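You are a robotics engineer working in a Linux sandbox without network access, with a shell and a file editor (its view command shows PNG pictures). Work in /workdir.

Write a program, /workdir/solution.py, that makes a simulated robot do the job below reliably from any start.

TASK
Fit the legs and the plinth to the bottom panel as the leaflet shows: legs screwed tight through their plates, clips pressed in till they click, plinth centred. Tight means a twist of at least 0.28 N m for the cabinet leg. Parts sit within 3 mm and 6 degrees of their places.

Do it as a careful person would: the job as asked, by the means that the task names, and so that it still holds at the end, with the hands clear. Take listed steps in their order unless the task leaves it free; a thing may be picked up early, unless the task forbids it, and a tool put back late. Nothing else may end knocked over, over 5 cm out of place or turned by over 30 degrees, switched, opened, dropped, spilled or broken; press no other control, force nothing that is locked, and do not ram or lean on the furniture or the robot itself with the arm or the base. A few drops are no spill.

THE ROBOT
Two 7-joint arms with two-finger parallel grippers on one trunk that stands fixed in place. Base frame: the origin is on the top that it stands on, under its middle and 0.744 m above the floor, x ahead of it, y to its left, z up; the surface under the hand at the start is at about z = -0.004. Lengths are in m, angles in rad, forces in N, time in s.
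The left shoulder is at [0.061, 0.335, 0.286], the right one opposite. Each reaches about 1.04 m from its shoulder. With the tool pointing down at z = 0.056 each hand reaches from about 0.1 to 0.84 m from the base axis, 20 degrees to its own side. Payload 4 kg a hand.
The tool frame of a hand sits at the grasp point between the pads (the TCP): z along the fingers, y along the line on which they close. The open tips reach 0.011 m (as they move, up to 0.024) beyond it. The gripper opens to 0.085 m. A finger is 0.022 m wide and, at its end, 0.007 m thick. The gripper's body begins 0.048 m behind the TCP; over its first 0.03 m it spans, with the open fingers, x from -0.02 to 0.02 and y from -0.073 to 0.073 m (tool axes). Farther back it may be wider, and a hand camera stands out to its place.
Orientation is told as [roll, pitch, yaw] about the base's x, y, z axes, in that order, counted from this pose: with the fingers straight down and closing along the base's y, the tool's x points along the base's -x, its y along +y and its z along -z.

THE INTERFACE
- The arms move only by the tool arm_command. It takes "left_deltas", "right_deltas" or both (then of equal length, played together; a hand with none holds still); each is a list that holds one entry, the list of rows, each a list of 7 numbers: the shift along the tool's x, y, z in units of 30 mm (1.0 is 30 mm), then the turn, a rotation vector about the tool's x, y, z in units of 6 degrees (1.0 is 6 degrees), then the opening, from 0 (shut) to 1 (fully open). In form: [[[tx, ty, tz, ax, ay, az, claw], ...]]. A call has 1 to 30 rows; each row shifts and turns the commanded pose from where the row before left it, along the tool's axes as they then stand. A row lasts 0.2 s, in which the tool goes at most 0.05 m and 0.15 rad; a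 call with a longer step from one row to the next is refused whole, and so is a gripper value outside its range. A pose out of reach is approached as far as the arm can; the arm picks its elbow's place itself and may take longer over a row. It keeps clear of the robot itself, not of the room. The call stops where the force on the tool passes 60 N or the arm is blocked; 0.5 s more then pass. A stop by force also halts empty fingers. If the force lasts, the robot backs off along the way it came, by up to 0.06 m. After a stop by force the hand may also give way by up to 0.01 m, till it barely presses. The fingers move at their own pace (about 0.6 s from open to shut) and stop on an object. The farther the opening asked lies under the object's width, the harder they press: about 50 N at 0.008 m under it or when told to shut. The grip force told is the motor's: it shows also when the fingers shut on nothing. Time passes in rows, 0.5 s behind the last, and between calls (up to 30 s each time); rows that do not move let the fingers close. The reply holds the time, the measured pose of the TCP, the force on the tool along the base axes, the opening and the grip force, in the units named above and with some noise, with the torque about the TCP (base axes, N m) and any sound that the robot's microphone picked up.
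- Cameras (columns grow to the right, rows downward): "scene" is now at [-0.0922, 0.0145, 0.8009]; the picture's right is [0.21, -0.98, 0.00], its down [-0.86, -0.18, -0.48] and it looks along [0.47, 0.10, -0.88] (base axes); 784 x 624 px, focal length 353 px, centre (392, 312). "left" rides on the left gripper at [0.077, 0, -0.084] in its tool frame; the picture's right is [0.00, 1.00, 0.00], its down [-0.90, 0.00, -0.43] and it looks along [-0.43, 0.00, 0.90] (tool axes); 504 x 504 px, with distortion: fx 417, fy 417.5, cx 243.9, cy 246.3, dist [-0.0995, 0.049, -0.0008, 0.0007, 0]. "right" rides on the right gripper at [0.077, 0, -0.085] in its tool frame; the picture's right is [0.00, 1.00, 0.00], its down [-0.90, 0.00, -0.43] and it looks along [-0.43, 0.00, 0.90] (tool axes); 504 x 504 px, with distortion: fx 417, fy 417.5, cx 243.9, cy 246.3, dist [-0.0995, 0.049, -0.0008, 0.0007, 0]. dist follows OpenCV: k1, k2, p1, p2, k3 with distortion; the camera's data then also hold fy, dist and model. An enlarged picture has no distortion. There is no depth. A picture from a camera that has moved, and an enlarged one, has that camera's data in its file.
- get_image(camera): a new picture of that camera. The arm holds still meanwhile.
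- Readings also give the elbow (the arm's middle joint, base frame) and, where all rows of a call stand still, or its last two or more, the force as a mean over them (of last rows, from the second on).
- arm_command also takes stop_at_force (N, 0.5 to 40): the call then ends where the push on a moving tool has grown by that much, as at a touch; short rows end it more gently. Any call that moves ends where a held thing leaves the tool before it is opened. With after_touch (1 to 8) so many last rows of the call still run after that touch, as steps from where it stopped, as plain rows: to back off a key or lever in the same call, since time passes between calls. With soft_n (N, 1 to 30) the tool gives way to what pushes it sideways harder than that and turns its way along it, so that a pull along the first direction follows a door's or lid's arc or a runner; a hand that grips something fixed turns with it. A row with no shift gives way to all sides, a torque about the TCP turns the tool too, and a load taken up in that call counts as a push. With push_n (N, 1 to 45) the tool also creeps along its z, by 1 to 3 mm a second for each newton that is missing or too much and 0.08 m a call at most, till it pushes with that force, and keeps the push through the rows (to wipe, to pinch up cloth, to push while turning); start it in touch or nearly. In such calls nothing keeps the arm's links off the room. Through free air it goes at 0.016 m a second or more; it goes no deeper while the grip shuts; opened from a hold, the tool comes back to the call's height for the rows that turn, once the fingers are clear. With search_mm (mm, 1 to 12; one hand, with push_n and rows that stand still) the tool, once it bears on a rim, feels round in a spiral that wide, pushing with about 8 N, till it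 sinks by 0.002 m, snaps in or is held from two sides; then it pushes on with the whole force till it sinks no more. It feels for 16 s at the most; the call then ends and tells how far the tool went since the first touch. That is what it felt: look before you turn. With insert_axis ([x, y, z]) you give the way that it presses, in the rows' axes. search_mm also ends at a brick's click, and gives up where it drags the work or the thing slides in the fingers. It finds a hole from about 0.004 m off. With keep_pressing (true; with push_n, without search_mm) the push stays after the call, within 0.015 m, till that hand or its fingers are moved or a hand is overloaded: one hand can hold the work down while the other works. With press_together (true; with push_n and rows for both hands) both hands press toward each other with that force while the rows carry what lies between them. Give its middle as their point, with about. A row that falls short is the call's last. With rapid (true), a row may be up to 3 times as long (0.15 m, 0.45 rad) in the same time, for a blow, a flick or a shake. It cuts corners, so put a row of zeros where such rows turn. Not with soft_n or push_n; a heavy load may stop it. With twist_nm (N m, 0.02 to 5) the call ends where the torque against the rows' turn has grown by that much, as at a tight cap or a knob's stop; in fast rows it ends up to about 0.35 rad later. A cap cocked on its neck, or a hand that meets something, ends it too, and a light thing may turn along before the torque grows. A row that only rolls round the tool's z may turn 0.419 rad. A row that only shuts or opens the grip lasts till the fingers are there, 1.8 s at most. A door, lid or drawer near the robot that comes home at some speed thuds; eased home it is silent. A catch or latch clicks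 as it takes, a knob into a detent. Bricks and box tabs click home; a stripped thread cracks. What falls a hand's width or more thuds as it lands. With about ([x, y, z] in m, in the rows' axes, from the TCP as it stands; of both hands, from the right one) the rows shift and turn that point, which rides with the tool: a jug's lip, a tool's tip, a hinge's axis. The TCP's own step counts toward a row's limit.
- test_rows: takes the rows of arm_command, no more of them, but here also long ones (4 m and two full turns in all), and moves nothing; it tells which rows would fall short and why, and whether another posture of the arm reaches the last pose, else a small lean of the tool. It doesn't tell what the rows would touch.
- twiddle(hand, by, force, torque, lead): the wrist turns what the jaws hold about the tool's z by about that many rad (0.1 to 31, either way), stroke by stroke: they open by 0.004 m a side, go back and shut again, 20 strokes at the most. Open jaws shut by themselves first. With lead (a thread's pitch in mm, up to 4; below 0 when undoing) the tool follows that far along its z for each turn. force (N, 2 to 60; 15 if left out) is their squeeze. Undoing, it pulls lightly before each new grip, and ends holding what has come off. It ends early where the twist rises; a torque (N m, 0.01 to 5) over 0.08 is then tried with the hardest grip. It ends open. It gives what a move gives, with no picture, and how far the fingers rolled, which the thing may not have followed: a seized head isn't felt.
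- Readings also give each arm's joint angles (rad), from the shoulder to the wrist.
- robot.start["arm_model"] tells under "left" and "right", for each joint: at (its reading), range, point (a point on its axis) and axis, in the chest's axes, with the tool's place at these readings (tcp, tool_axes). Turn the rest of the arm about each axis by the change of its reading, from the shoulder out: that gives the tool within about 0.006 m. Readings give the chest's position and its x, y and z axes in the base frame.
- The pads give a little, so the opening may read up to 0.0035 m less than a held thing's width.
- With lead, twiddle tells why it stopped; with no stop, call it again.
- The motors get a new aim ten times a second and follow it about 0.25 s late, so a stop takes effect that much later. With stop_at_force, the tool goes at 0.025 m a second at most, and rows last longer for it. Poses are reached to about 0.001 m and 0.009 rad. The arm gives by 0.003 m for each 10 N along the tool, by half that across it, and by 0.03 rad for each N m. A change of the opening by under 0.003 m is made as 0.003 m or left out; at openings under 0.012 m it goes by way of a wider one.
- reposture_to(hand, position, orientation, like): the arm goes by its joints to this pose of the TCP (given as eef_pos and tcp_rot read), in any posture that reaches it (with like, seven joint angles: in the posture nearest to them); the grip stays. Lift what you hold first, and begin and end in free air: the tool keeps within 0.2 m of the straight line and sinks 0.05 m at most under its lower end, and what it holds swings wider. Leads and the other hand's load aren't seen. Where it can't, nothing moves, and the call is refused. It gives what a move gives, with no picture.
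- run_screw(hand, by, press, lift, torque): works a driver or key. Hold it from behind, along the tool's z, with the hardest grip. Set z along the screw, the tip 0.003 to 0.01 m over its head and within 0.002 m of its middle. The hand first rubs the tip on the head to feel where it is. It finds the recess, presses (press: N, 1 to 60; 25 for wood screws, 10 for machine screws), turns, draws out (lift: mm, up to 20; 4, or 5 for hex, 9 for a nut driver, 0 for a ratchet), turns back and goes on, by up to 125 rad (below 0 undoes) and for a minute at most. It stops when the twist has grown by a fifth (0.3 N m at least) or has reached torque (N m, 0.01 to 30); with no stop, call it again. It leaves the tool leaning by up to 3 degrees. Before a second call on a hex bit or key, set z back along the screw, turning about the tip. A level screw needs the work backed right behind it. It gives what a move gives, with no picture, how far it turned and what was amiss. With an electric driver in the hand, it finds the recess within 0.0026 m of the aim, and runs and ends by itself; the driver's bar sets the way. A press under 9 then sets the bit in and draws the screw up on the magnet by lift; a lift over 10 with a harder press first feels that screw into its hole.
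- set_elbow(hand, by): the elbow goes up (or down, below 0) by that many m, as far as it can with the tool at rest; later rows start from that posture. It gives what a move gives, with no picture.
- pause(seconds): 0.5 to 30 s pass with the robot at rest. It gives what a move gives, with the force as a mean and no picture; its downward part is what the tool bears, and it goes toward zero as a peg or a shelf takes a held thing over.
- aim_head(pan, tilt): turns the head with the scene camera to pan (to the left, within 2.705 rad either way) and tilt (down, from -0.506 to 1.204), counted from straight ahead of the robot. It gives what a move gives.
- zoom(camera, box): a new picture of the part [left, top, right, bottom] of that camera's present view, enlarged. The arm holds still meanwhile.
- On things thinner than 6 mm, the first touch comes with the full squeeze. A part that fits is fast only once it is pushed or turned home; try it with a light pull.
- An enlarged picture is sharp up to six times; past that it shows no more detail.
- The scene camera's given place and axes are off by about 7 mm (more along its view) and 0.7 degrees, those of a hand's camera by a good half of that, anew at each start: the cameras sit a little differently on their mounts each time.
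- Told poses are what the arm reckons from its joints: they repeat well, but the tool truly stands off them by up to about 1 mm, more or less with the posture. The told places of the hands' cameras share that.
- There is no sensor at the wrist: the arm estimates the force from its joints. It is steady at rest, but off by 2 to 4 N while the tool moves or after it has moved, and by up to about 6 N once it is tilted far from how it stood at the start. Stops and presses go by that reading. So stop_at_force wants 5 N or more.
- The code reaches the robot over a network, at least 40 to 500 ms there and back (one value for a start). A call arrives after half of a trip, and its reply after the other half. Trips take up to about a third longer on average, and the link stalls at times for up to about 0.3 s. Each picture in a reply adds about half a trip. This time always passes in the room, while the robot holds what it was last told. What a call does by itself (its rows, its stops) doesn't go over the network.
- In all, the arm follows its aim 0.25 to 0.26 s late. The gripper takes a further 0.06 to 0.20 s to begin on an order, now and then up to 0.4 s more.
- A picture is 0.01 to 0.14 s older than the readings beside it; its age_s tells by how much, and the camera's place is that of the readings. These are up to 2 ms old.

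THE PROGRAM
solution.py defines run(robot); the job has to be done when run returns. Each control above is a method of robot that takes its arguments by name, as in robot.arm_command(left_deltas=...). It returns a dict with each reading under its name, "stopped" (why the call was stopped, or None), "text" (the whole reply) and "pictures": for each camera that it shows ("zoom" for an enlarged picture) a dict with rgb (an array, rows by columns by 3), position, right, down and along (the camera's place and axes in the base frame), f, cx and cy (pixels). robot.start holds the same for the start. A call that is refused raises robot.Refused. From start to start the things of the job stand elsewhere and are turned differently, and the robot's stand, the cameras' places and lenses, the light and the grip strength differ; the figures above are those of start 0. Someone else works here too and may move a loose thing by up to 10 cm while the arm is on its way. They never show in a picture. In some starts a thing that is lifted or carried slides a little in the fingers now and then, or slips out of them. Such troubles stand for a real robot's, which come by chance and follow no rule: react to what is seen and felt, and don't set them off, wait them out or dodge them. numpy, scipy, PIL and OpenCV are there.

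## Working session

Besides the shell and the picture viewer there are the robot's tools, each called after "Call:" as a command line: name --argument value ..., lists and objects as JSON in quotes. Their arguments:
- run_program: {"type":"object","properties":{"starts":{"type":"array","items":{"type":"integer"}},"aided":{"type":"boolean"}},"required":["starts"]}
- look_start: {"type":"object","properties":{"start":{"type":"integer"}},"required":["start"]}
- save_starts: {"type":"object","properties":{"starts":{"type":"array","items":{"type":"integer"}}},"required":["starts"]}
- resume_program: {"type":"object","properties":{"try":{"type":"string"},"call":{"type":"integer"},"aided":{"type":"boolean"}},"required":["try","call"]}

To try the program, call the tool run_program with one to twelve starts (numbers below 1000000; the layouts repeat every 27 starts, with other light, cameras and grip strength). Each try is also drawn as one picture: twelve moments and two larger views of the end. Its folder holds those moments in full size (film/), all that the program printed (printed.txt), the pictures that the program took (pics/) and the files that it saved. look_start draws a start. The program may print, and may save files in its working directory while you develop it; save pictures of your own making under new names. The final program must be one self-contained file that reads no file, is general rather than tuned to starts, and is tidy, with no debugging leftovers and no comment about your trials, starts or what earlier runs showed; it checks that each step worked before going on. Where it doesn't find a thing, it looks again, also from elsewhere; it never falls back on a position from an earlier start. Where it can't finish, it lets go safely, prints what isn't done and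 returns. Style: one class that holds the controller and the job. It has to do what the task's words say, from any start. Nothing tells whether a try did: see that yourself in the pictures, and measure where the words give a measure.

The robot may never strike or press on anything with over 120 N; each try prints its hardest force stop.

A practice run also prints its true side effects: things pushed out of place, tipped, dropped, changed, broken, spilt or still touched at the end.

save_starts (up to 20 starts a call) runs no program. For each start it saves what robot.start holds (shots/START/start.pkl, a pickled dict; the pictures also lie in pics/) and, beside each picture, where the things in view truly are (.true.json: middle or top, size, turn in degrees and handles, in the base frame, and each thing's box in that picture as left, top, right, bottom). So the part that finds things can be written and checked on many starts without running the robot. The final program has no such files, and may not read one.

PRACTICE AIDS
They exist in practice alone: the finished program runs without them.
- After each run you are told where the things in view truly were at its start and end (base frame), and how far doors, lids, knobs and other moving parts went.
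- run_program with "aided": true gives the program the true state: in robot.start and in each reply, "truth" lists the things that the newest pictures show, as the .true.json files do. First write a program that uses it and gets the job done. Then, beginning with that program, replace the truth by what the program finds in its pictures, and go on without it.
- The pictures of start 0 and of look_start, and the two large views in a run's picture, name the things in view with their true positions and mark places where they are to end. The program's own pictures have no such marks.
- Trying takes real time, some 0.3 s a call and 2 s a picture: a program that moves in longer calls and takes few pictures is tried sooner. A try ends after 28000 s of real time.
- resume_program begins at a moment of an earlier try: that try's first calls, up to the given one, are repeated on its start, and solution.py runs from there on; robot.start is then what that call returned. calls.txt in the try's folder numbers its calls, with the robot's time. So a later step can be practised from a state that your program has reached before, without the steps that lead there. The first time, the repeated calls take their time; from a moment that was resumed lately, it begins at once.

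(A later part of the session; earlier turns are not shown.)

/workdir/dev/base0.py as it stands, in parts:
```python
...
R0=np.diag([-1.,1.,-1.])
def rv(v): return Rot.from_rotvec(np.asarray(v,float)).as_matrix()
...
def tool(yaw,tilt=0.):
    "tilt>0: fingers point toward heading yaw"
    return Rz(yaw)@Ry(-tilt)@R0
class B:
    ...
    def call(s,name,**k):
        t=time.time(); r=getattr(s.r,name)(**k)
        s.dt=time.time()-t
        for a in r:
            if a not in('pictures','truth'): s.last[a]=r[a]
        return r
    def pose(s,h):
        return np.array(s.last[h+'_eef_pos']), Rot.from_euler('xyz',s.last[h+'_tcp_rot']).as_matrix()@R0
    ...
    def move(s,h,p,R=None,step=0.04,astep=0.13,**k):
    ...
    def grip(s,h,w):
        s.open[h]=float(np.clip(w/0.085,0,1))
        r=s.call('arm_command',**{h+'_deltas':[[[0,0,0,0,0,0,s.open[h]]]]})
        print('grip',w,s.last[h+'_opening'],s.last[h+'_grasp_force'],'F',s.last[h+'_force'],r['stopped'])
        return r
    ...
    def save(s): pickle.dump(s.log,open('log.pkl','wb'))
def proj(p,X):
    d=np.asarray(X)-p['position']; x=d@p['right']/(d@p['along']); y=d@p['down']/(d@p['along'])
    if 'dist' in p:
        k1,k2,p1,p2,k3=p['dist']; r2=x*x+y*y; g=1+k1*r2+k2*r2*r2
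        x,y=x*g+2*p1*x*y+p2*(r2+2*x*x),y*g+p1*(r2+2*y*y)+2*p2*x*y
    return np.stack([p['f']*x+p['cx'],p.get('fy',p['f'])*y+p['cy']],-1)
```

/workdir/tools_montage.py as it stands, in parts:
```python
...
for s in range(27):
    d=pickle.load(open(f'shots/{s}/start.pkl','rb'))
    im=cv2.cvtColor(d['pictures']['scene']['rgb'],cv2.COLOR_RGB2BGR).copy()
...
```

Call:
run_program --starts '[2]' --aided true

```text
start 2: the program ran to its end; ended at 36 s after 34 calls; force stops 0; side effects: none; picture: runs/006_start2/film.png
truly, at the start (base frame, m): bottom panel middle [0.259, -0.166, 0.008], turned 71.0 degrees; leg plate middle [0.21, 0.286, 0.014], turned 20.0 degrees; leg plate middle [0.396, 0.139, 0.02], turned -81.0 degrees; leg plate middle [0.139, 0.06, 0.014], turned 176.0 degrees; leg plate middle [0.565, -0.025, 0.014], turned -1.0 degrees; plinth board middle [0.49, -0.116, 0.044], turned -75.0 degrees; cabinet leg middle [0.523, -0.327, 0.016], turned 29.0 degrees; cabinet leg middle [0.19, -0.448, 0.016], turned -4.0 degrees; cabinet leg middle [0.293, -0.552, 0.016], turned 134.0 degrees; cabinet leg middle [0.496, -0.525, 0.016], turned -30.0 degrees; plinth clip middle [0.508, 0.267, 0.009], turned -69.0 degrees; plinth clip middle [0.502, 0.104, 0.009], turned -32.0 degrees; plinth rest middle [0.49, -0.116, 0.013], turned -75.0 degrees; bush plate middle [0.448, -0.754, 0.006], turned -81.0 degrees; leg holder middle [0.396, -0.433, 0.02], turned -81.0 degrees; jig fence middle [0.54, -0.795, 0.007], turned -81.0 degrees
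truly, at the end (base frame, m): bottom panel middle [0.259, -0.166, 0.008], turned 71.0 degrees; leg plate middle [0.21, 0.286, 0.014], turned 20.0 degrees; leg plate middle [0.396, 0.139, 0.02], turned -81.0 degrees; leg plate middle [0.139, 0.06, 0.014], turned 176.0 degrees; leg plate middle [0.565, -0.025, 0.014], turned -1.0 degrees; plinth board middle [0.49, -0.116, 0.044], turned -75.0 degrees; cabinet leg middle [0.523, -0.327, 0.016], turned 29.0 degrees; cabinet leg middle [0.19, -0.448, 0.016], turned -4.0 degrees; plinth clip middle [0.508, 0.267, 0.009], turned -69.0 degrees; plinth clip middle [0.502, 0.104, 0.009], turned -32.0 degrees; door buffer middle [0.255, 0.577, 0.02], turned -81.0 degrees; door hinge middle [0.187, 0.566, 0.026], turned -81.0 degrees; plinth rest middle [0.49, -0.116, 0.013], turned -75.0 degrees; hinge holder middle [0.141, 0.559, 0.008], turned -81.0 degrees; leg holder middle [0.396, -0.433, 0.02], turned -81.0 degrees; plate holder middle [0.316, 0.161, 0.007], turned -81.0 degrees
 0.0
left_joint angles: [-1.827, 0.613, -1.6, 1.7, 0.618, 1.477, 2.503]
left_elbow: [-0.012, 0.5559, 0.6341]
right_eef_pos: [0.4225, -0.6359, 0.2969]
right_tcp_rot: [-0.002, -0.002, 0.0]
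right_force: [0.0, 0.2, -0.1]
right_wrist_torque: [-0.06, 0.01, -0.01]
right_opening: 0.0852
right_grasp_force: 0.1
right_joint angles: [-0.483, 0.412, 0.339, 1.386, -0.136, 1.367, -2.318]
right_elbow: [0.2081, -0.4139, 0.671]
chest position: [-0.0, 0.0, 0.2855]
chest axes: [[1.0, 0.0, 0.0], [0.0, 1.0, 0.0], [0.0, 0.0, 1.0]]
head pan, tilt: [-0.223, 1.091]
hardest press of base, trunk or arm so far: 33 N
stops so far: 1 3.457087993621826
move right [ 0.5285 -0.525   0.1466] err mm [-0.2  0.1 -1. ] rot [-0.003  0.005  0.001] F [-0.1, 0.4, 0.3] t 26.6 dt 1.08
move right [ 0.318  -0.573   0.1266] err mm [-0.1  0.3 -1. ] rot [ 0.002 -0.007 -0.004] F [-0.4, 0.7, -0.6] t 28.8 dt 1.03
move right [ 0.35 -0.5   0.25] err mm [-0.4  0.6  0.2] rot [-0.001  0.001  0.004] F [-0.3, -0.8, -1.6] t 30.6 dt 0.75
move right [ 0.4  -0.3   0.25] err mm [ 0.6 -0.6  0.6] rot [-0.     0.003  0.001] F [-0.1, -0.9, -1.1] t 32.6 dt 1.18
move right [ 0.2891 -0.1763  0.2663] err mm [-0.1  0.3 -0.2] rot [ 0.    -0.005  0.001] F [0.6, -1.3, -1.6] t 34.3 dt 0.89
clock: 35.8
left_eef_pos: [0.3001, 0.6005, 0.2996]
left_tcp_rot: [0.0, -0.004, 0.797]
left_force: [-0.1, -0.3, -0.5]
left_wrist_torque: [0.16, -0.11, -0.03]
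left_opening: 0.0852
left_grasp_force: 0.0
left_joint angles: [-1.826, 0.613, -1.599, 1.7, 0.618, 1.477, 2.501]
left_elbow: [-0.0111, 0.5561, 0.6339]
right_eef_pos: [0.2895, -0.1763, 0.2661]
right_tcp_rot: [0.003, 0.436, -0.33]
right_force: [0.5, -1.5, -1.7]
right_wrist_torque: [0.22, 0.04, -0.1]
right_opening: 0.0852
right_grasp_force: 0.0
right_joint angles: [1.304, 0.585, 1.539, 1.873, -0.578, 1.738, -3.061]
right_elbow: [0.134, -0.1039, 0.6331]
chest position: [-0.0, 0.0, 0.2855]
chest axes: [[1.0, 0.0, 0.0], [0.0, 1.0, 0.0], [0.0, 0.0, 1.0]]
head pan, tilt: [-0.002, 1.201]
hardest press of base, trunk or arm so far: 33 N
stops so far: 1 dict_keys(['stopped', 'text', 'clock', 'left_eef_pos', 'left_tcp_rot', 'left_force', 'left_wrist_torque', 'left_opening', 'left_grasp_force', 'left_joint angles', 'left_elbow', 'right_eef_pos', 'right_tcp_rot', 'right_force', 'right_wrist_torque', 'right_opening', 'right_grasp_force', 'right_joint angles', 'right_elbow', 'chest position', 'chest axes', 'head pan, tilt', 'hardest press of base, trunk or arm so far', 'stops so far', 'truth', 'pictures']) []
```

```bash
cd /workdir && d=$(ls -d runs/* | tail -1) && ls $d $d/pics | grep -v json && cut -c1-700 $d/printed.txt
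```

```text
runs/006_start2:
calls.txt
film
film.png
log.pkl
pics
printed.txt
solution.py

runs/006_start2/pics:
000_left.png
000_right.png
000_scene.png
002_left.png
003_zoom.png
006_left.png
007_zoom.png
009_left.png
010_zoom.png
013_left.png
014_zoom.png
016_left.png
017_zoom.png
020_left.png
021_zoom.png
027_right.png
028_zoom.png
030_right.png
031_zoom.png
036_right.png
037_zoom.png
040_scene.png
/workdir/runs/006_start2 2 3.13.15 (main, Aug  5 2026, 12:25:43) [GCC 15.3.0] ['.link', 'solution.py', 'printed.txt', 'pics']
move left [0.5189 0.104  0.1231] err mm [-0.8 -0.6  1.1] rot [-0.002 -0.     0.003] F [-1.7, -1.8, -0.1] t 2.7 dt 1.34
clock: 2.7
left_eef_pos: [0.5181, 0.1034, 0.1242]
left_tcp_rot: [-0.002, 0.3, 0.002]
left_force: [-1.7, -1.8, -0.1]
left_wrist_torque: [0.08, -0.55, 0.15]
left_opening: 0.0852
left_grasp_force: 0.1
left_joint angles: [0.389, 0.846, 0.005, 1.203, -0.12, 1.372, 2.793]
left_elbow: [0.3539, 0.2151, 0.5651]
right_eef_pos: [0.4225, -0.636, 0.2968]
right_tcp_rot: [-0.002, -0.002, 0.0]
right_force: [0.1, 0.0, 0.2]
right_wrist_torque: [0.0, 0.02, 0.0]
right_opening: 0.0852
right_grasp_force: 0.0
right_joint angles: [-0.483, 0.412, 0.337, 1.386, -0.136, 1.365, -2.318]
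right_elbow: [0.2081, -0.4139, 0.671]
left joints allow a turn about the tool's z of: [0.873, -6.283]
chest position: [-0.0, 0.0, 0.2855]
chest axes: [[1.0, 0.0, 0.0], [0.0, 1.0, 0.0], [0.0, 0.0, 1.0]]
head pan, tilt: [-0.223, 1.091]
dict_keys(['stopped', 'text', 'clock', 'left_eef_pos', 'left_tcp_rot', 'left_force', 'left_wrist_torque', 'left_opening', 'left_grasp_force', 'left_joint angles', 'left_elbow', 'right_eef_pos', 'right_tcp_rot', 'right_force', 'right_wrist_torque', 'right_opening', 'right_grasp_force', 'right_joint angles', 'right_elbow', "left joints allow a turn about the tool's z of", 'chest position', 'chest axes', 'head pan, tilt', 'truth', 'pictures']) <class 'dict'> []
move left [0.4706 0.1436 0.1127] err mm [ 0.3  0.3 -1.2] rot [-0.002 -0.001  0.001] F [-1.0, -2.2, 1.8] t 6.1 dt 1.55
move left [0.4379 0.267  0.1006] err mm [0.4 0.3 0.3] rot [ 0.    -0.001  0.   ] F [0.2, -1.6, 0.0] t 8.7 dt 1.20
STOP stopped in row 8 (left hand): the arm was blocked (forearm on something outside); the commanded pose is now the measured one
move left [0.5406 0.267  0.1196] err mm [-16.3  -0.9   3.8] rot [ 0.    -0.018  0.   ] F [-1.7, -1.5, 0.1] t 12.8 dt 1.81
move left [0.4286 0.139  0.1306] err mm [0.1 1.  0.2] rot [-0.003  0.002 -0.002] F [-2.3, -2.6, 0.6] t 15.2 dt 0.99
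move left [0.4938 0.0237 0.1173] err mm [-0.3 -0.6  0.7] rot [-0.001 -0.001 -0.002] F [-0.1, -0.3, 1.2] t 17.8 dt 1.23
{'stopped': None, 'text': 'left hand would fall short: row 2 (row 2: joint 7 at its end (1 is at the shoulder); short by 0.552 m and 0.0 rad; no clear posture reaches the last pose from here)', 'left hand would fall short': 'row 2 (row 2: joint 7 at its end (1 is at the shoulder); short by 0.552 m and 0.0 rad; no clear posture reaches the last pose from here)', 'truth': [{'name': 'bottom panel', 'centre': [0.259, -0.166, 0.008], 'size': [0.32, 0.2, 0.016], 'yaw': 71.0, 'tilt': 0, 'foot_top_z': [0.0, 0.016]}, {'name': 'leg plate', 'centre': [0.21, 0.286, 0.014], 'size': [0.067, 0.048, 0.028], 'yaw': 20.0, 'tilt': 0, 'foot_top_z': [0.0, 0.028]}, {'name': 'leg plate', 'centre': [0.396, 0.139, 0
{'stopped': None, 'text': 'left hand would fall short: row 3 (row 3: joint 7 at its end (1 is at the shoulder); short by 0.0 m and 1.937 rad; another posture of the arm reaches the last pose)', 'left hand would fall short': 'row 3 (row 3: joint 7 at its end (1 is at the shoulder); short by 0.0 m and 1.937 rad; another posture of the arm reaches the last pose)', 'pictures': {}}
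clock: 24.9
left_eef_pos: [0.2998, 0.6007, 0.3]
left_tcp_rot: [0.0, -0.005, 0.797]
left_force: [0.0, -0.3, -0.7]
left_wrist_torque: [0.06, -0.15, 0.07]
left_opening: 0.0852
left_grasp_force: 0.0
left_joint angles: [-1.827, 0.613, -1.6, 1.7, 0.618, 1.477, 2.503]
left_elbow: [-0.012, 0.5559, 0.6341]
right_eef_pos: [0.4225, -0.6359, 0.2969]
right_tcp_rot: [-0.002, -0.002, 0.0]
right_force: [0.0, 0.2, -0.1]
right_wrist_torque: [-0.06, 0.01, -0.01]
right_opening: 0.0852
right_grasp_force: 0.1
right_joint angles: [-0.483, 0.412, 0.339, 1.386, -0.136, 1.367, -2.318]
right_elbow: [0.2081, -0.4139, 0.671]
chest position: [-0.0, 0.0, 0.2855]
chest axes: [[1.0, 0.0, 0.0], [0.0, 1.0, 0.0], [0.0, 0.0, 1.0]]
head pan, tilt: [-0.223, 1.091]
hardest press of base, trunk or arm so far: 33 N
stops so far: 1 3.457087993621826
move right [ 0.5285 -0.525   0.1466] err mm [-0.2  0.1 -1. ] rot [-0.003  0.005  0.001] F [-0.1, 0.4, 0.3] t 26.6 dt 1.08
move right [ 0.318  -0.573   0.1266] err mm [-0.1  0.3 -1. ] rot [ 0.002 -0.007 -0.004] F [-0.4, 0.7, -0.6] t 28.8 dt 1.03
move right [ 0.35 -0.5   0.25] err mm [-0.4  0.6  0.2] rot [-0.001  0.001  0.004] F [-0.3, -0.8, -1.6] t 30.6 dt 0.75
move right [ 0.4  -0.3   0.25] err mm [ 0.6 -0.6  0.6] rot [-0.     0.003  0.001] F [-0.1, -0.9, -1.1] t 32.6 dt 1.18
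move right [ 0.2891 -0.1763  0.2663] err mm [-0.1  0.3 -0.2] rot [ 0.    -0.005  0.001] F [0.6, -1.3, -1.6] t 34.3 dt 0.89
clock: 35.8
left_eef_pos: [0.3001, 0.6005, 0.2996]
left_tcp_rot: [0.0, -0.004, 0.797]
left_force: [-0.1, -0.3, -0.5]
left_wrist_torque: [0.16, -0.11, -0.03]
left_opening: 0.0852
left_grasp_force: 0.0
left_joint angles: [-1.826, 0.613, -1.599, 1.7, 0.618, 1.477, 2.501]
left_elbow: [-0.0111, 0.5561, 0.6339]
right_eef_pos: [0.2895, -0.1763, 0.2661]
right_tcp_rot: [0.003, 0.436, -0.33]
right_force: [0.5, -1.5, -1.7]
right_wrist_torque: [0.22, 0.04, -0.1]
right_opening: 0.0852
right_grasp_force: 0.0
right_joint angles: [1.304, 0.585, 1.539, 1.873, -0.578, 1.738, -3.061]
right_elbow: [0.134, -0.1039, 0.6331]
chest position: [-0.0, 0.0, 0.2855]
chest axes: [[1.0, 0.0, 0.0], [0.0, 1.0, 0.0], [0.0, 0.0, 1.0]]
head pan, tilt: [-0.002, 1.201]
hardest press of base, trunk or arm so far: 33 N
stops so far: 1 dict_keys(['stopped', 'text', 'clock', 'left_eef_pos', 'left_tcp_rot', 'left_force', 'left_wrist_torque', 'left_opening', 'left_grasp_force', 'left_joint angles', 'left_elbow', 'right_eef_pos', 'right_tcp_rot', 'right_force', 'right_wrist_torque', 'right_opening', 'right_grasp_force', 'right_joint angles', 'right_elbow', 'chest position', 'chest axes', 'head pan, tilt', 'hardest press of base, trunk or arm so far', 'stops so far', 'truth', 'pictures']) []
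```

```bash
cd /workdir && cat > dev/mont.py <<'E'
import cv2,sys,numpy as np
out,cols,size=sys.argv[1],int(sys.argv[2]),int(sys.argv[3])
ims=[]
for f in sys.argv[4:]:
    im=cv2.imread(f); s=size/max(im.shape[:2]); im=cv2.resize(im,None,fx=s,fy=s,interpolation=cv2.INTER_AREA if s<1 else cv2.INTER_CUBIC)
    cv2.putText(im,f.split('/')[-1][:-4],(4,14),0,0.45,(0,255,255),1); ims.append(im)
H=max(i.shape[0] for i in ims); W=max(i.shape[1] for i in ims)
ims=[cv2.copyMakeBorder(i,0,H-i.shape[0],0,W-i.shape[1],0) for i in ims]
while len(ims)%cols: ims.append(np.zeros_like(ims[0]))
cv2.imwrite(out,np.vstack([np.hstack(ims[k:k+cols]) for k in range(0,len(ims),cols)]))
E
python3 dev/mont.py tmp/a.png 3 480 runs/006_start2/pics/*zoom.png; python3 dev/mont.py tmp/b.png 3 400 runs/006_start2/pics/0{02,06,16}_left.png runs/006_start2/pics/0{27,30,36}_right.png; ps aux | head -30
```

```text
USER       PID %CPU %MEM    VSZ   RSS TTY      STAT START   TIME COMMAND
root         1  0.3  0.3  64620 12608 ?        S<Ll 06:50   0:01 /process_api --firecracker-init --addr 0.0.0.0:2024 --max-ws-buffer-size 32768 --block-local-connections --log-vsock-port 5002 --control-vsock-port 5001 --listen-vsock-port 2024 --tcp-readiness-only --auth-required
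root         2  0.0  0.0      0     0 ?        S    06:50   0:00 [kthreadd]
root         3  0.0  0.0      0     0 ?        S    06:50   0:00 [pool_workqueue_release]
root         4  0.0  0.0      0     0 ?        I<   06:50   0:00 [kworker/R-rcu_gp]
root         5  0.0  0.0      0     0 ?        I<   06:50   0:00 [kworker/R-sync_wq]
root         6  0.0  0.0      0     0 ?        I<   06:50   0:00 [kworker/R-kvfree_rcu_reclaim]
root         7  0.0  0.0      0     0 ?        I<   06:50   0:00 [kworker/R-slub_flushwq]
root         8  0.0  0.0      0     0 ?        I<   06:50   0:00 [kworker/R-netns]
root        10  0.0  0.0      0     0 ?        I<   06:50   0:00 [kworker/0:0H-kblockd]
root        11  0.0  0.0      0     0 ?        I    06:50   0:00 [kworker/0:1-cgroup_pidlist_destroy]
root        13  0.0  0.0      0     0 ?        I<   06:50   0:00 [kworker/R-mm_percpu_wq]
root        14  0.0  0.0      0     0 ?        S    06:50   0:00 [ksoftirqd/0]
root        15  0.0  0.0      0     0 ?        I    06:50   0:00 [rcu_preempt]
root        16  0.0  0.0      0     0 ?        S    06:50   0:00 [rcu_exp_par_gp_kthread_worker/0]
root        17  0.0  0.0      0     0 ?        S    06:50   0:00 [rcu_exp_gp_kthread_worker]
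root        18  0.0  0.0      0     0 ?        S    06:50   0:00 [migration/0]
root        19  0.0  0.0      0     0 ?        I<   06:50   0:00 [kworker/R-vmap_drain]
root        20  0.0  0.0      0     0 ?        I<   06:50   0:00 [kworker/R-vmap_drain_helpers]
root        21  0.0  0.0      0     0 ?        S    06:50   0:00 [cpuhp/0]
root        22  0.0  0.0      0     0 ?        S    06:50   0:00 [cpuhp/1]
root        23  0.0  0.0      0     0 ?        S    06:50   0:00 [migration/1]
root        24  0.0  0.0      0     0 ?        S    06:50   0:00 [ksoftirqd/1]
root        25  0.0  0.0      0     0 ?        I    06:50   0:00 [kworker/1:0-mm_percpu_wq]
root        26  0.0  0.0      0     0 ?        I<   06:50   0:00 [kworker/1:0H-kblockd]
root        27  0.0  0.0      0     0 ?        S    06:50   0:00 [kdevtmpfs]
root        28  0.0  0.0      0     0 ?        I<   06:50   0:00 [kworker/R-inet_frag_wq]
root        29  0.0  0.0      0     0 ?        I    06:50   0:00 [rcu_tasks_kthread]
root        30  0.0  0.0      0     0 ?        I    06:50   0:00 [rcu_tasks_rude_kthread]
root        31  0.0  0.0      0     0 ?        I<   06:50   0:00 [kworker/R-cgroup_pidlist_destroy]
```

View /workdir/tmp/a.png

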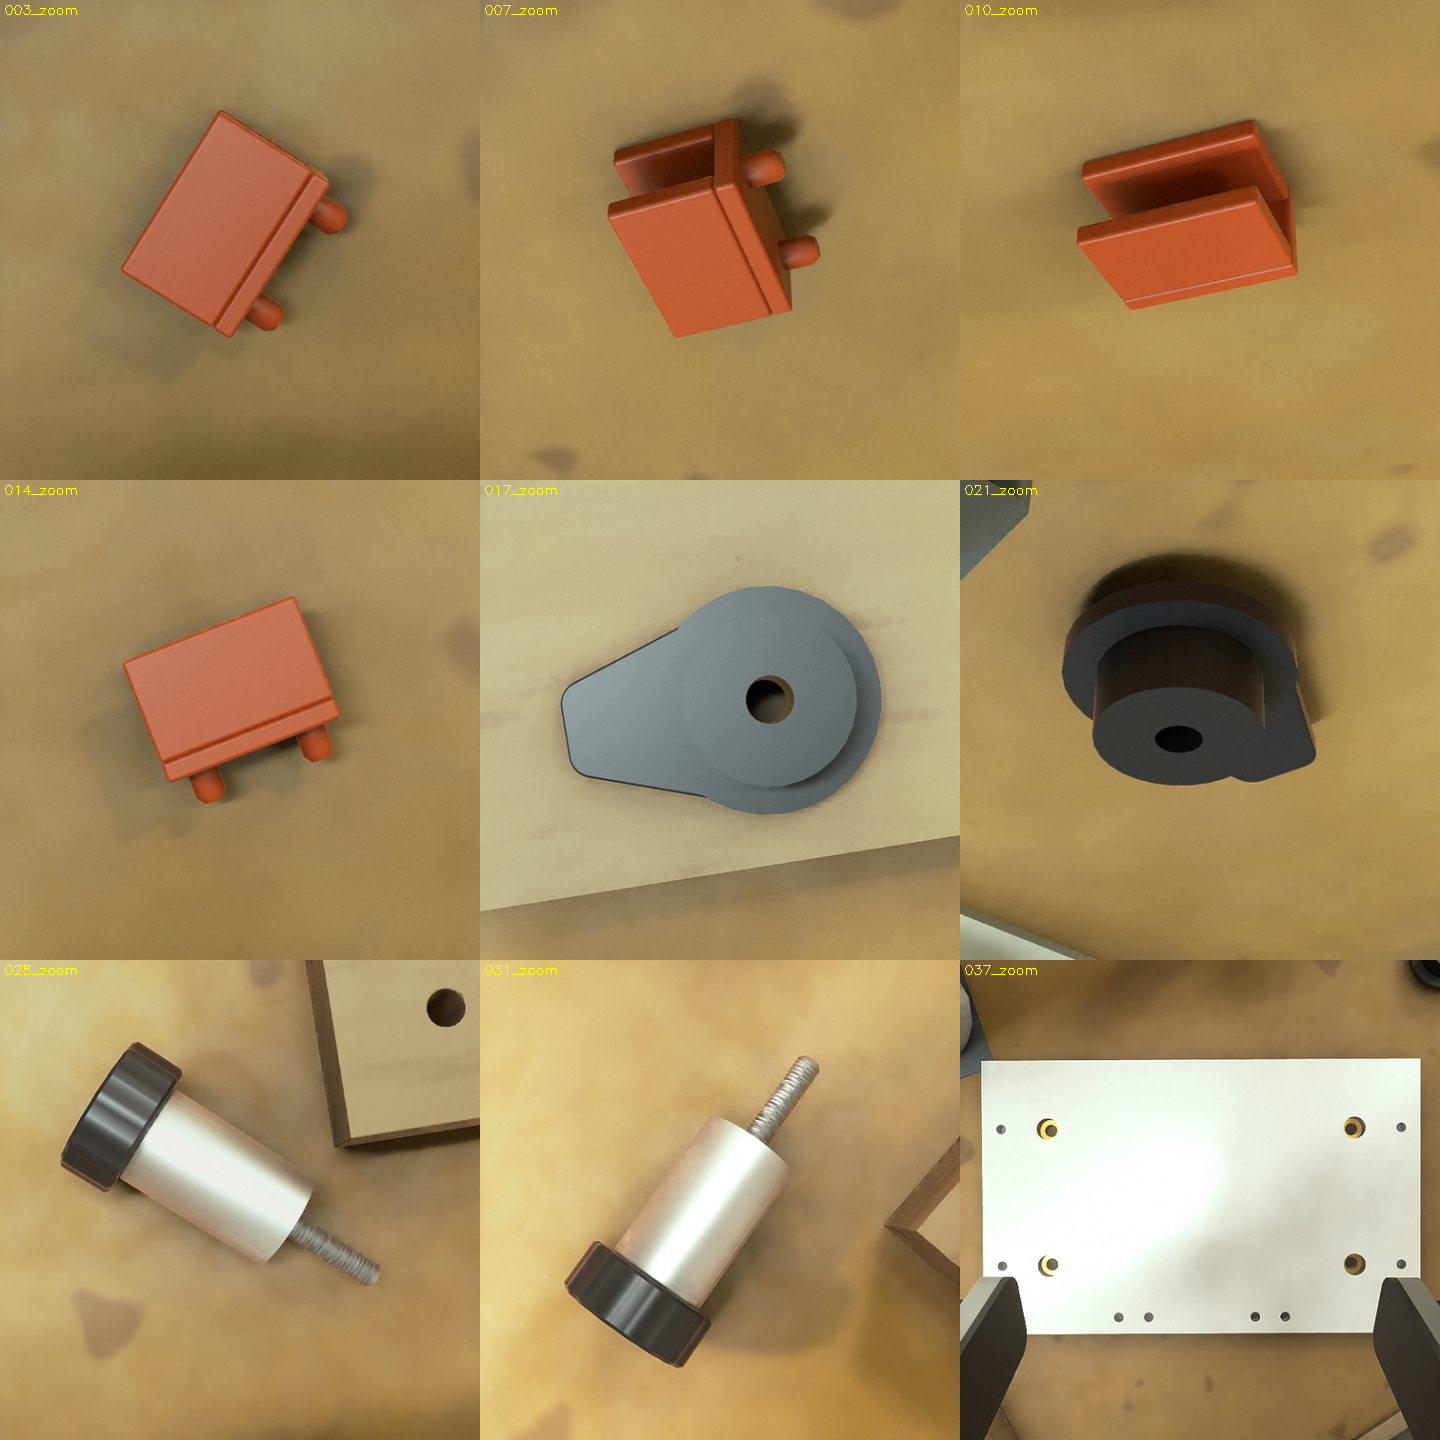

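View /workdir/tmp/b.png

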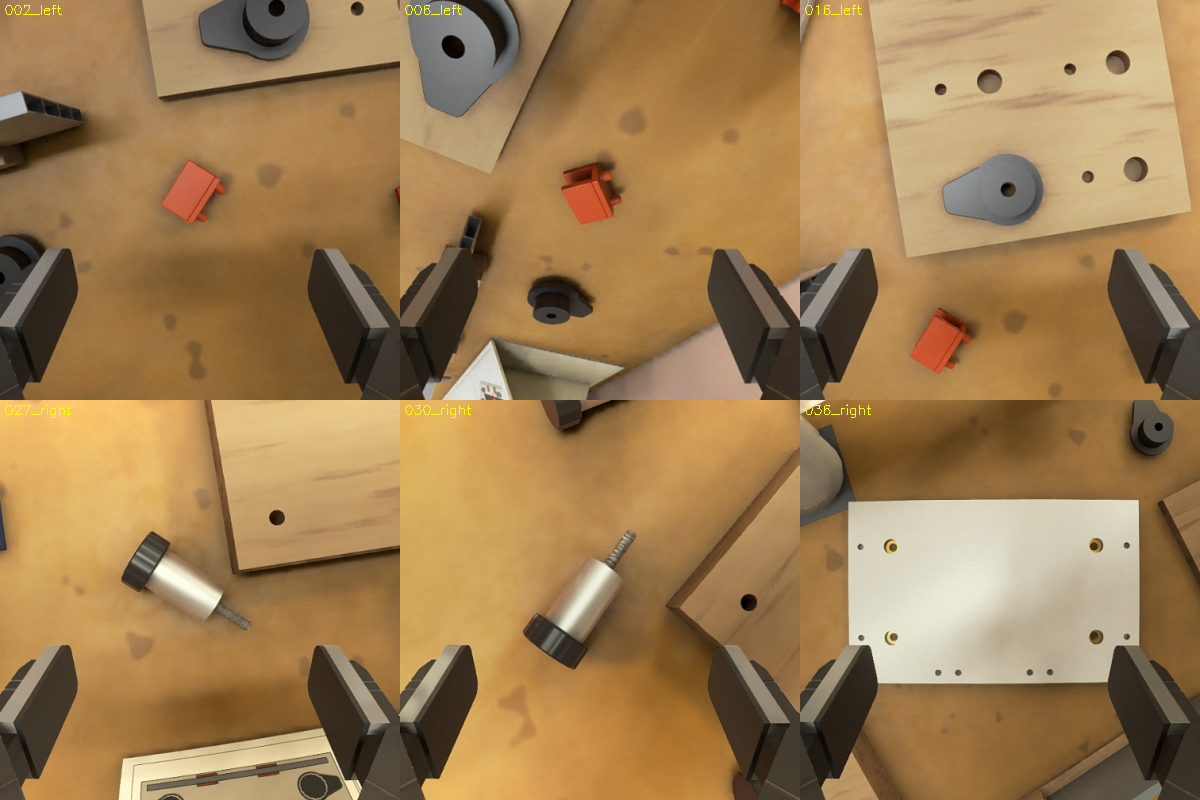

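```bash
cd /workdir && cat > dev/ortho0.py <<'E'
import sys; sys.path.insert(0,'dev')
from base0 import *
ims=[]
for s in range(27):
    d=pickle.load(open(f'shots/{s}/start.pkl','rb')); p=d['pictures']['scene']
    res=0.008
    xs=np.arange(1.2,-0.5,-res); ys=np.arange(1.3,-1.0,-res)
    X=np.stack([*np.meshgrid(xs,ys,indexing='ij'),np.zeros((len(xs),len(ys)))],-1)
    u=proj(p,X).astype(np.float32)
    im=cv2.remap(cv2.GaussianBlur(p['rgb'],(0,0),0.8),u[...,0],u[...,1],cv2.INTER_LINEAR)[...,::-1].copy()
    cv2.putText(im,str(s),(4,14),0,0.5,(0,255,255),1)
    ims.append(im)
while len(ims)%5: ims.append(np.zeros_like(ims[0]))
cv2.imwrite('tmp/a.png',np.vstack([np.hstack(ims[k:k+5]) for k in range(0,len(ims),5)]))
E
python3 dev/ortho0.py; python3 - <<'E'
import pickle,numpy as np,sys
sys.path.insert(0,'/workdir/dev')
from base0 import *
np.set_printoptions(precision=4,suppress=True)
for s in (0,2,5):
  d=pickle.load(open(f'/workdir/shots/{s}/start.pkl','rb'))
  for h in('left','right'):
    m=d['arm_model'][h]; R=np.eye(3); t=np.zeros(3); out=[]
    for q,p,a in zip(m['at'],m['point'],m['axis']):
        p=np.array(p);a=np.array(a)
        out.append(np.r_[R@p+t,R@a])
        Q=rv(a*(0-q)); t=t+R@(p-Q@p); R=R@Q
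    if s==0: print(s,h); print(np.array(out)); print(R@np.array(m['tcp'])+t); print(R@np.array(m['tool_axes']).T)
    pic=d['pictures'][h]; Rt=Rot.from_euler('xyz',d[h+'_tcp_rot']).as_matrix()@R0
    print(Rt.T@(pic['position']-d[h+'_eef_pos']),Rt.T@pic['along'],Rt.T@pic['right'],pic['f'],pic['cx'],pic['cy'],pic['dist'], np.array(m['tcp'])+d['chest position']-d[h+'_eef_pos'])
E
```

```text
0 left
[[ 0.06    0.33   -0.1283  0.      0.     -1.    ]
 [ 0.06    0.3354  0.     -0.      1.      0.    ]
 [ 0.06    0.3418  0.2104  0.      0.      1.    ]
 [ 0.06    0.3354  0.4208 -0.      1.     -0.    ]
 [ 0.06    0.329   0.6292 -0.      0.0001  1.    ]
 [ 0.06    0.3289  0.7351 -0.0001  1.     -0.0001]
 [ 0.06    0.3287  0.9025  0.      0.0001  1.    ]]
[0.06   0.3287 1.0446]
[[-1.      0.      0.    ]
 [-0.     -1.      0.0001]
 [ 0.      0.0001  1.    ]]
[ 0.0765 -0.0005 -0.0832] [-0.4315 -0.0008  0.9021] [-0.0005  1.      0.0005] 417.0 243.9 246.3 [-0.0995  0.049  -0.0008  0.0007  0.    ] [-0.0002  0.0003  0.0002]
0 right
[[ 0.06   -0.33   -0.1283  0.      0.      1.    ]
 [ 0.06   -0.3354  0.      0.      1.      0.    ]
 [ 0.06   -0.3418  0.2104 -0.0001  0.     -1.    ]
 [ 0.06   -0.3353  0.4208 -0.      1.     -0.    ]
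 [ 0.06   -0.329   0.6292 -0.      0.0001 -1.    ]
 [ 0.0601 -0.3288  0.7352  0.0001  1.0001  0.    ]
 [ 0.06   -0.3286  0.9026  0.     -0.0001 -1.    ]]
[ 0.0601 -0.3286  1.0447]
[[-1.     -0.0001 -0.    ]
 [ 0.0001 -1.      0.0001]
 [-0.      0.0001  1.    ]]
[ 0.076  -0.0006 -0.0842] [-0.4307 -0.0004  0.9026] [0.0005 1.     0.0007] 417.0 243.9 246.3 [-0.0995  0.049  -0.0008  0.0007  0.    ] [ 0.0001  0.0001 -0.    ]
[ 0.0767 -0.0005 -0.0833] [-0.4307  0.0017  0.9025] [ 0.0012  1.     -0.0014] 417.0 243.9 246.3 [-0.0995  0.049  -0.0008  0.0007  0.    ] [ 0.     -0.0001 -0.0002]
[ 0.0761 -0.0003 -0.0843] [-0.4292  0.0017  0.9032] [-0.0005  1.     -0.0021] 417.0 243.9 246.3 [-0.0995  0.049  -0.0008  0.0007  0.    ] [ 0.      0.0002 -0.0004]
[ 0.0769 -0.0004 -0.0833] [-0.4308 -0.0011  0.9024] [0.0006 1.     0.0014] 417.0 243.9 246.3 [-0.0995  0.049  -0.0008  0.0007  0.    ] [-0.0003  0.0001  0.0002]
[ 0.0763 -0.0005 -0.0846] [-0.4308 -0.0008  0.9024] [0.     1.     0.0009] 417.0 243.9 246.3 [-0.0995  0.049  -0.0008  0.0007  0.    ] [0.     0.0002 0.0002]
```

View /workdir/tmp/a.png

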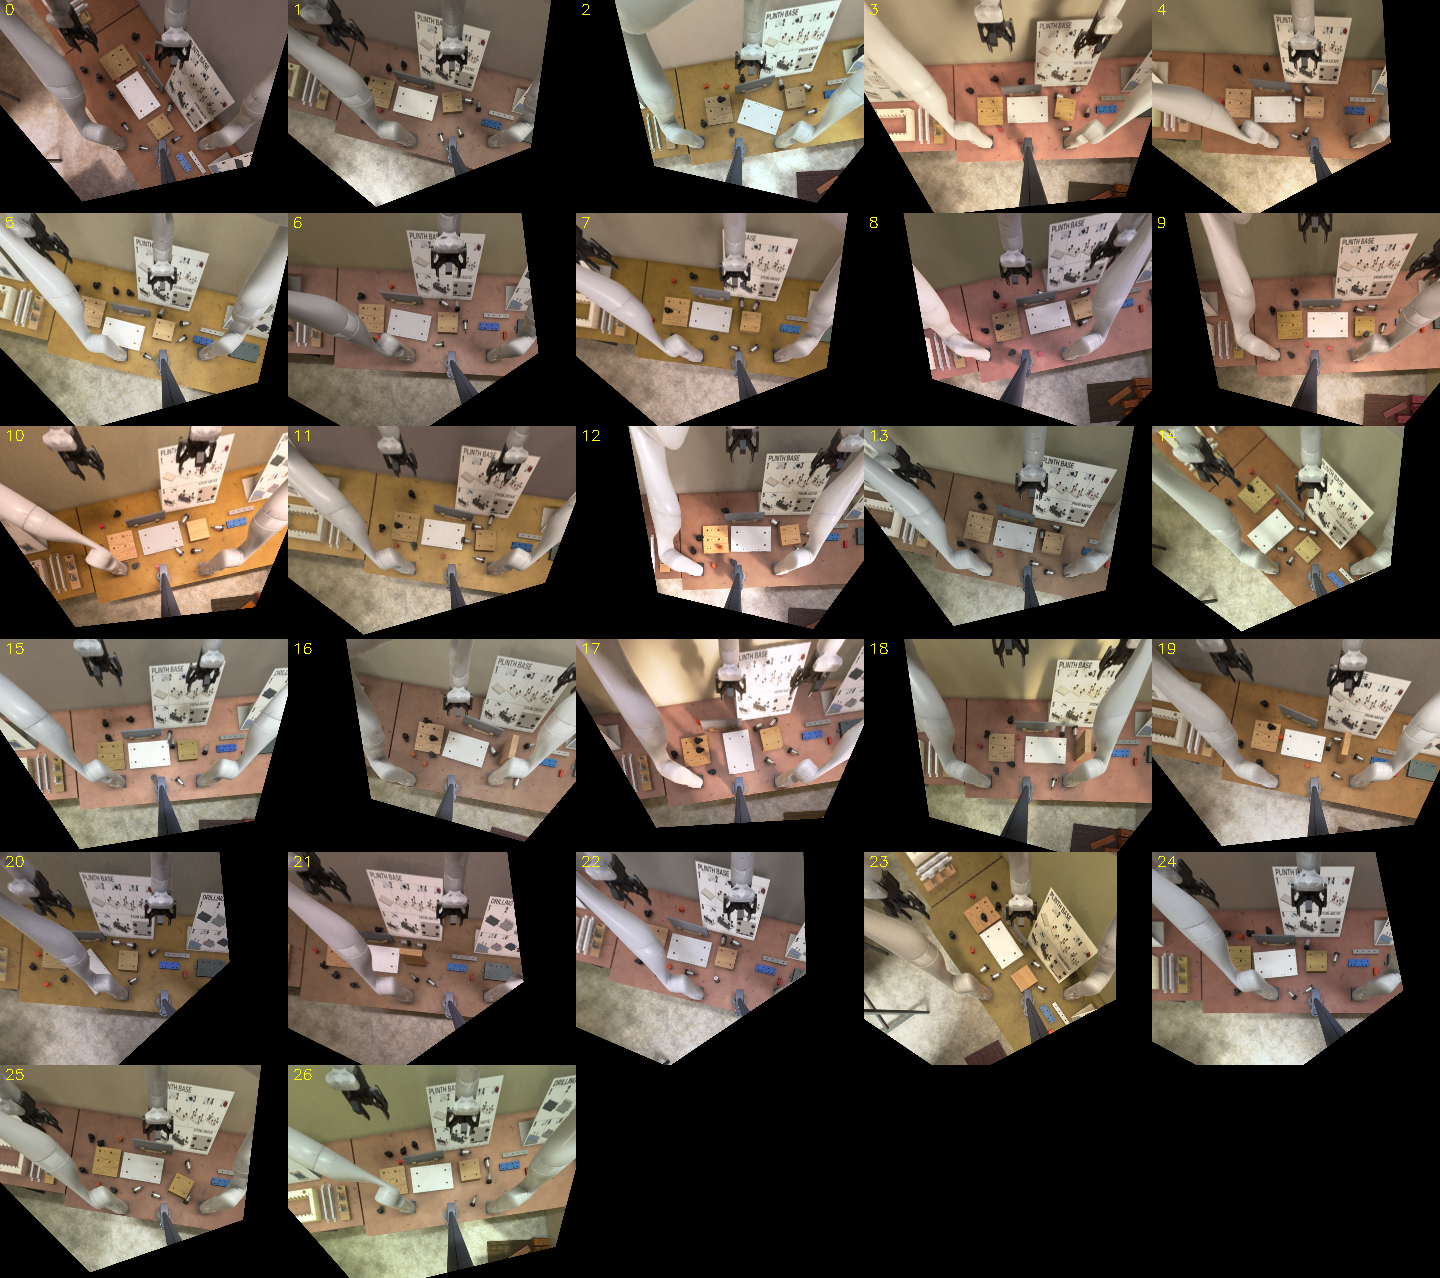

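```bash
cd /workdir
cat > dev/e2.py <<'E'
def run(robot):
    b=B(robot)
    def eul(R): return [float(x) for x in Rot.from_matrix(R@R0.T).as_euler('xyz')]
    def rep(h,p,R,**k):
        q0=np.array(b.last[h+'_joint angles']); t0=b.last['clock']
        try: r=b.call('reposture_to',hand=h,position=[float(x) for x in p],orientation=eul(R),**k)
        except robot.Refused as e: print('REFUSED',e); return
        print('rep',h,np.round(np.array(b.last[h+'_joint angles'])-q0,2),'time %.1f'%(b.last['clock']-t0),r['stopped'],b.last[h+'_joint angles'])
    def zoomat(h,c,half,tag):
        pic=b.pic(h,tag=tag); u=proj(pic,c); w=pic['f']*half/np.linalg.norm(c-pic['position'])
        return b.pic(h,[u[0]-w,u[1]-w,u[0]+w,u[1]+w],tag=tag)
    b.move('left',[0.27,-0.166,0.05],tool(-0.33))
    for w in (0.085,0.06,0.034,0.02,0.0):
        b.grip('left',w); b.call('pause',seconds=0.5)
        p=b.pic('left',[0,0,504,504],tag='fingers')
        if w==0.085:
            print({k:v for k,v in p.items() if k not in('rgb','state','truth')})
            b.pic('left',[0,300,200,500],tag='fingers'); b.pic('left',[304,300,504,500],tag='fingers')
        else: b.pic('left',[94,204,394,504],tag='fingers')
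    b.grip('left',0.085)
    b.move('left',[0.3,-0.05,0.2],tool(-0.33))
    # plate at 0.396,0.139 yaw -81 ; boss is 9.5mm from box centre
    a=np.radians(-81); c=np.array([0.396,0.139,0])-0.0095*np.array([np.cos(a),np.sin(a),0])
    b.move('left',c+[0,0,0.12],tool(0.157)); b.move('left',c+[0,0,0.044],tool(0.157)); b.grip('left',0.0)
    b.move('left',c+[0,0,0.12]); b.pic('left',[0,0,504,504],tag='held'); b.pic('left',[94,104,394,404],tag='held')
    b.move('left',[0.36,0.05,0.3],tool(0.0))
    rep('right',[0.38,-0.4,0.3],tool(np.pi/2,0.5))
    rep('right',[0.36,-0.22,0.3],tool(-np.pi/2,-1.75))
    b.pic('right',[0,0,504,504],tag='side')
    p,R=b.pose('left'); zoomat('right',p+[0,0,-0.025],0.05,'side')
    b.move('left',[0.36,0.15,0.2],tool(0.0)); b.pic('right',[0,0,504,504],tag='side')
    b.move('left',[0.36,0.15,0.2],tool(np.pi/2)); b.pic('right',[0,0,504,504],tag='side')
    b.move('left',[0.36,0.0,0.35],tool(np.pi/2)); p,R=b.pose('left'); zoomat('right',p+[0,0,-0.025],0.05,'side')
    b.move('left',[0.36,0.0,0.35],tool(np.pi/2,-0.8)); p,R=b.pose('left'); zoomat('right',p+R@[0,0,0.025],0.05,'side')
    b.move('left',[0.36,0.25,0.35],tool(np.pi/2))
    rep('right',[0.3,-0.15,0.25],tool(-0.6,-1.0)); b.pic('right',[0,0,504,504],tag='pole')
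    b.move('right',[0.2,-0.1,0.2],tool(-0.6,-1.2)); b.pic('right',[0,0,504,504],tag='pole')
    b.call('aim_head',pan=0.0,tilt=1.2); b.pic('scene',tag='pole'); b.pic('scene',[300,330,480,470],tag='pole')
    b.call('aim_head',pan=1.2,tilt=1.2); b.pic('scene',tag='pole')
    b.save()
E
cat dev/base0.py dev/e2.py > solution.py; python3 -m pip list 2>/dev/null
```

```text
(no output)
```

Call:
run_program --starts '[2]' --aided true

```text
start 2: the program crashed; ended at 31 s after 36 calls; force stops 0; side effects: pl plate1 is still touched; picture: runs/007_start2/film.png
truly, at the start (base frame, m): bottom panel middle [0.259, -0.166, 0.008], turned 71.0 degrees; leg plate middle [0.21, 0.286, 0.014], turned 20.0 degrees; leg plate middle [0.396, 0.139, 0.02], turned -81.0 degrees; leg plate middle [0.139, 0.06, 0.014], turned 176.0 degrees; leg plate middle [0.565, -0.025, 0.014], turned -1.0 degrees; plinth board middle [0.49, -0.116, 0.044], turned -75.0 degrees; cabinet leg middle [0.523, -0.327, 0.016], turned 29.0 degrees; cabinet leg middle [0.19, -0.448, 0.016], turned -4.0 degrees; cabinet leg middle [0.293, -0.552, 0.016], turned 134.0 degrees; cabinet leg middle [0.496, -0.525, 0.016], turned -30.0 degrees; plinth clip middle [0.508, 0.267, 0.009], turned -69.0 degrees; plinth clip middle [0.502, 0.104, 0.009], turned -32.0 degrees; plinth rest middle [0.49, -0.116, 0.013], turned -75.0 degrees; bush plate middle [0.448, -0.754, 0.006], turned -81.0 degrees; leg holder middle [0.396, -0.433, 0.02], turned -81.0 degrees; jig fence middle [0.54, -0.795, 0.007], turned -81.0 degrees
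truly, at the end (base frame, m): bottom panel middle [0.259, -0.166, 0.008], turned 71.0 degrees; leg plate middle [0.21, 0.286, 0.014], turned 20.0 degrees; leg plate middle [0.359, 0.041, 0.277], turned -89.0 degrees; leg plate middle [0.139, 0.06, 0.014], turned 176.0 degrees; leg plate middle [0.565, -0.025, 0.014], turned -1.0 degrees; plinth board middle [0.49, -0.116, 0.044], turned -75.0 degrees; cabinet leg middle [0.523, -0.327, 0.016], turned 29.0 degrees; cabinet leg middle [0.19, -0.448, 0.016], turned -4.0 degrees; cabinet leg middle [0.293, -0.552, 0.016], turned 134.0 degrees; cabinet leg middle [0.496, -0.525, 0.016], turned -30.0 degrees; plinth clip middle [0.508, 0.267, 0.009], turned -69.0 degrees; plinth clip middle [0.502, 0.104, 0.009], turned -32.0 degrees; leg holder middle [0.396, -0.433, 0.02], turned -81.0 degrees; plate holder middle [0.316, 0.161, 0.007], turned -81.0 degrees; plinth rest middle [0.49, -0.116, 0.013], turned -75.0 degrees; leaflet middle [0.686, -0.357, 0.132], turned -81.0 degrees
on': array([ 0.1981, -0.1418,  0.1326]), 'right': array([3.225e-01, 9.466e-01, 3.000e-04]), 'down': array([ 0.8544, -0.2913,  0.4303]), 'along': array([ 0.4074, -0.1386, -0.9027]), 'f': 396.3, 'cx': 244.2, 'cy': 245.5, 'age_s': 0.043, 'cam': 'left', 'tag': 'fingers'}
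grip 0.06 0.0604 0.0 F [-0.9, -2.0, -0.1] None
grip 0.034 0.0344 0.0 F [-1.0, -2.0, -0.1] None
grip 0.02 0.0204 0.1 F [-0.9, -2.0, -0.2] None
grip 0.0 0.0 31.3 F [-0.9, -2.0, -0.1] None
grip 0.085 0.0852 0.0 F [-1.0, -1.7, -0.3] None
move left [ 0.3  -0.05  0.2 ] err mm [-0.1  0.1 -0.4] rot [-0.003 -0.001  0.002] F [-0.5, -1.1, 0.5] t 17.0 dt 0.90
move left [0.3945 0.1484 0.12  ] err mm [ 0.3 -0.9  1.5] rot [ 0.004  0.005 -0.002] F [-1.5, -1.0, 0.8] t 19.6 dt 1.35
move left [0.3945 0.1484 0.044 ] err mm [ 0.4 -0.3 -0.5] rot [ 0.005 -0.003 -0.002] F [-1.2, -1.4, 0.6] t 20.5 dt 0.49
grip 0.0 0.034 43.2 F [-1.1, -1.3, 0.3] None
move left [0.3945 0.1484 0.12  ] err mm [-0.2  1.3 -1.1] rot [-0.     0.002  0.   ] F [-1.0, -2.7, -0.2] t 24.2 dt 1.42
move left [0.36 0.05 0.3 ] err mm [-0.4  0.1  1.9] rot [-0.002 -0.004  0.005] F [-0.9, -1.4, 1.4] t 26.2 dt 1.46
rep right [-0.37 -0.16 -0.66  0.34 -0.21  0.08  1.37] time 4.7 None [-0.855, 0.253, -0.319, 1.73, -0.349, 1.445, -0.949]
REFUSED it found no way there; nothing moved
Traceback (most recent call last):
  File "solution.py", line 87, in run
    p,R=b.pose('left'); zoomat('right',p+[0,0,-0.025],0.05,'side')
                        ~~~~~~^^^^^^^^^^^^^^^^^^^^^^^^^^^^^^^^^^^^
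  File "solution.py", line 68, in zoomat
    return b.pic(h,[u[0]-w,u[1]-w,u[0]+w,u[1]+w],tag=tag)
           ~~~~~^^^^^^^^^^^^^^^^^^^^^^^^^^^^^^^^^^^^^^^^^
  File "solution.py", line 44, in pic
    r=s.call('get_image',camera=cam) if box is None else s.call('zoom',camera=cam,box=[int(b) for b in box])
                                                         ~~~~~~^^^^^^^^^^^^^^^^^^^^^^^^^^^^^^^^^^^^^^^^^^^^^
  File "solution.py", line 18, in call
    t=time.time(); r=getattr(s.r,name)(**k)
                     ~~~~~~~~~~~~~~~~~^^^^^
Refused: 513 is not a number from 0 to 504
```

```bash
cd /workdir && d=$(ls -d runs/* | tail -1) && head -12 $d/printed.txt | cut -c1-400; python3 dev/mont.py tmp/a.png 5 300 $d/pics/*zoom.png
```

```text
move left [ 0.27  -0.166  0.05 ] err mm [-0.4 -0.9 -0.7] rot [-0.001 -0.002  0.004] F [-1.6, -2.0, 0.4] t 2.0 dt 1.05
grip 0.085 0.0852 0.1 F [-0.9, -2.0, -0.2] None
{'position': array([ 0.1981, -0.1418,  0.1326]), 'right': array([3.225e-01, 9.466e-01, 3.000e-04]), 'down': array([ 0.8544, -0.2913,  0.4303]), 'along': array([ 0.4074, -0.1386, -0.9027]), 'f': 396.3, 'cx': 244.2, 'cy': 245.5, 'age_s': 0.043, 'cam': 'left', 'tag': 'fingers'}
grip 0.06 0.0604 0.0 F [-0.9, -2.0, -0.1] None
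grip 0.034 0.0344 0.0 F [-1.0, -2.0, -0.1] None
grip 0.02 0.0204 0.1 F [-0.9, -2.0, -0.2] None
grip 0.0 0.0 31.3 F [-0.9, -2.0, -0.1] None
grip 0.085 0.0852 0.0 F [-1.0, -1.7, -0.3] None
move left [ 0.3  -0.05  0.2 ] err mm [-0.1  0.1 -0.4] rot [-0.003 -0.001  0.002] F [-0.5, -1.1, 0.5] t 17.0 dt 0.90
move left [0.3945 0.1484 0.12  ] err mm [ 0.3 -0.9  1.5] rot [ 0.004  0.005 -0.002] F [-1.5, -1.0, 0.8] t 19.6 dt 1.35
move left [0.3945 0.1484 0.044 ] err mm [ 0.4 -0.3 -0.5] rot [ 0.005 -0.003 -0.002] F [-1.2, -1.4, 0.6] t 20.5 dt 0.49
grip 0.0 0.034 43.2 F [-1.1, -1.3, 0.3] None
```

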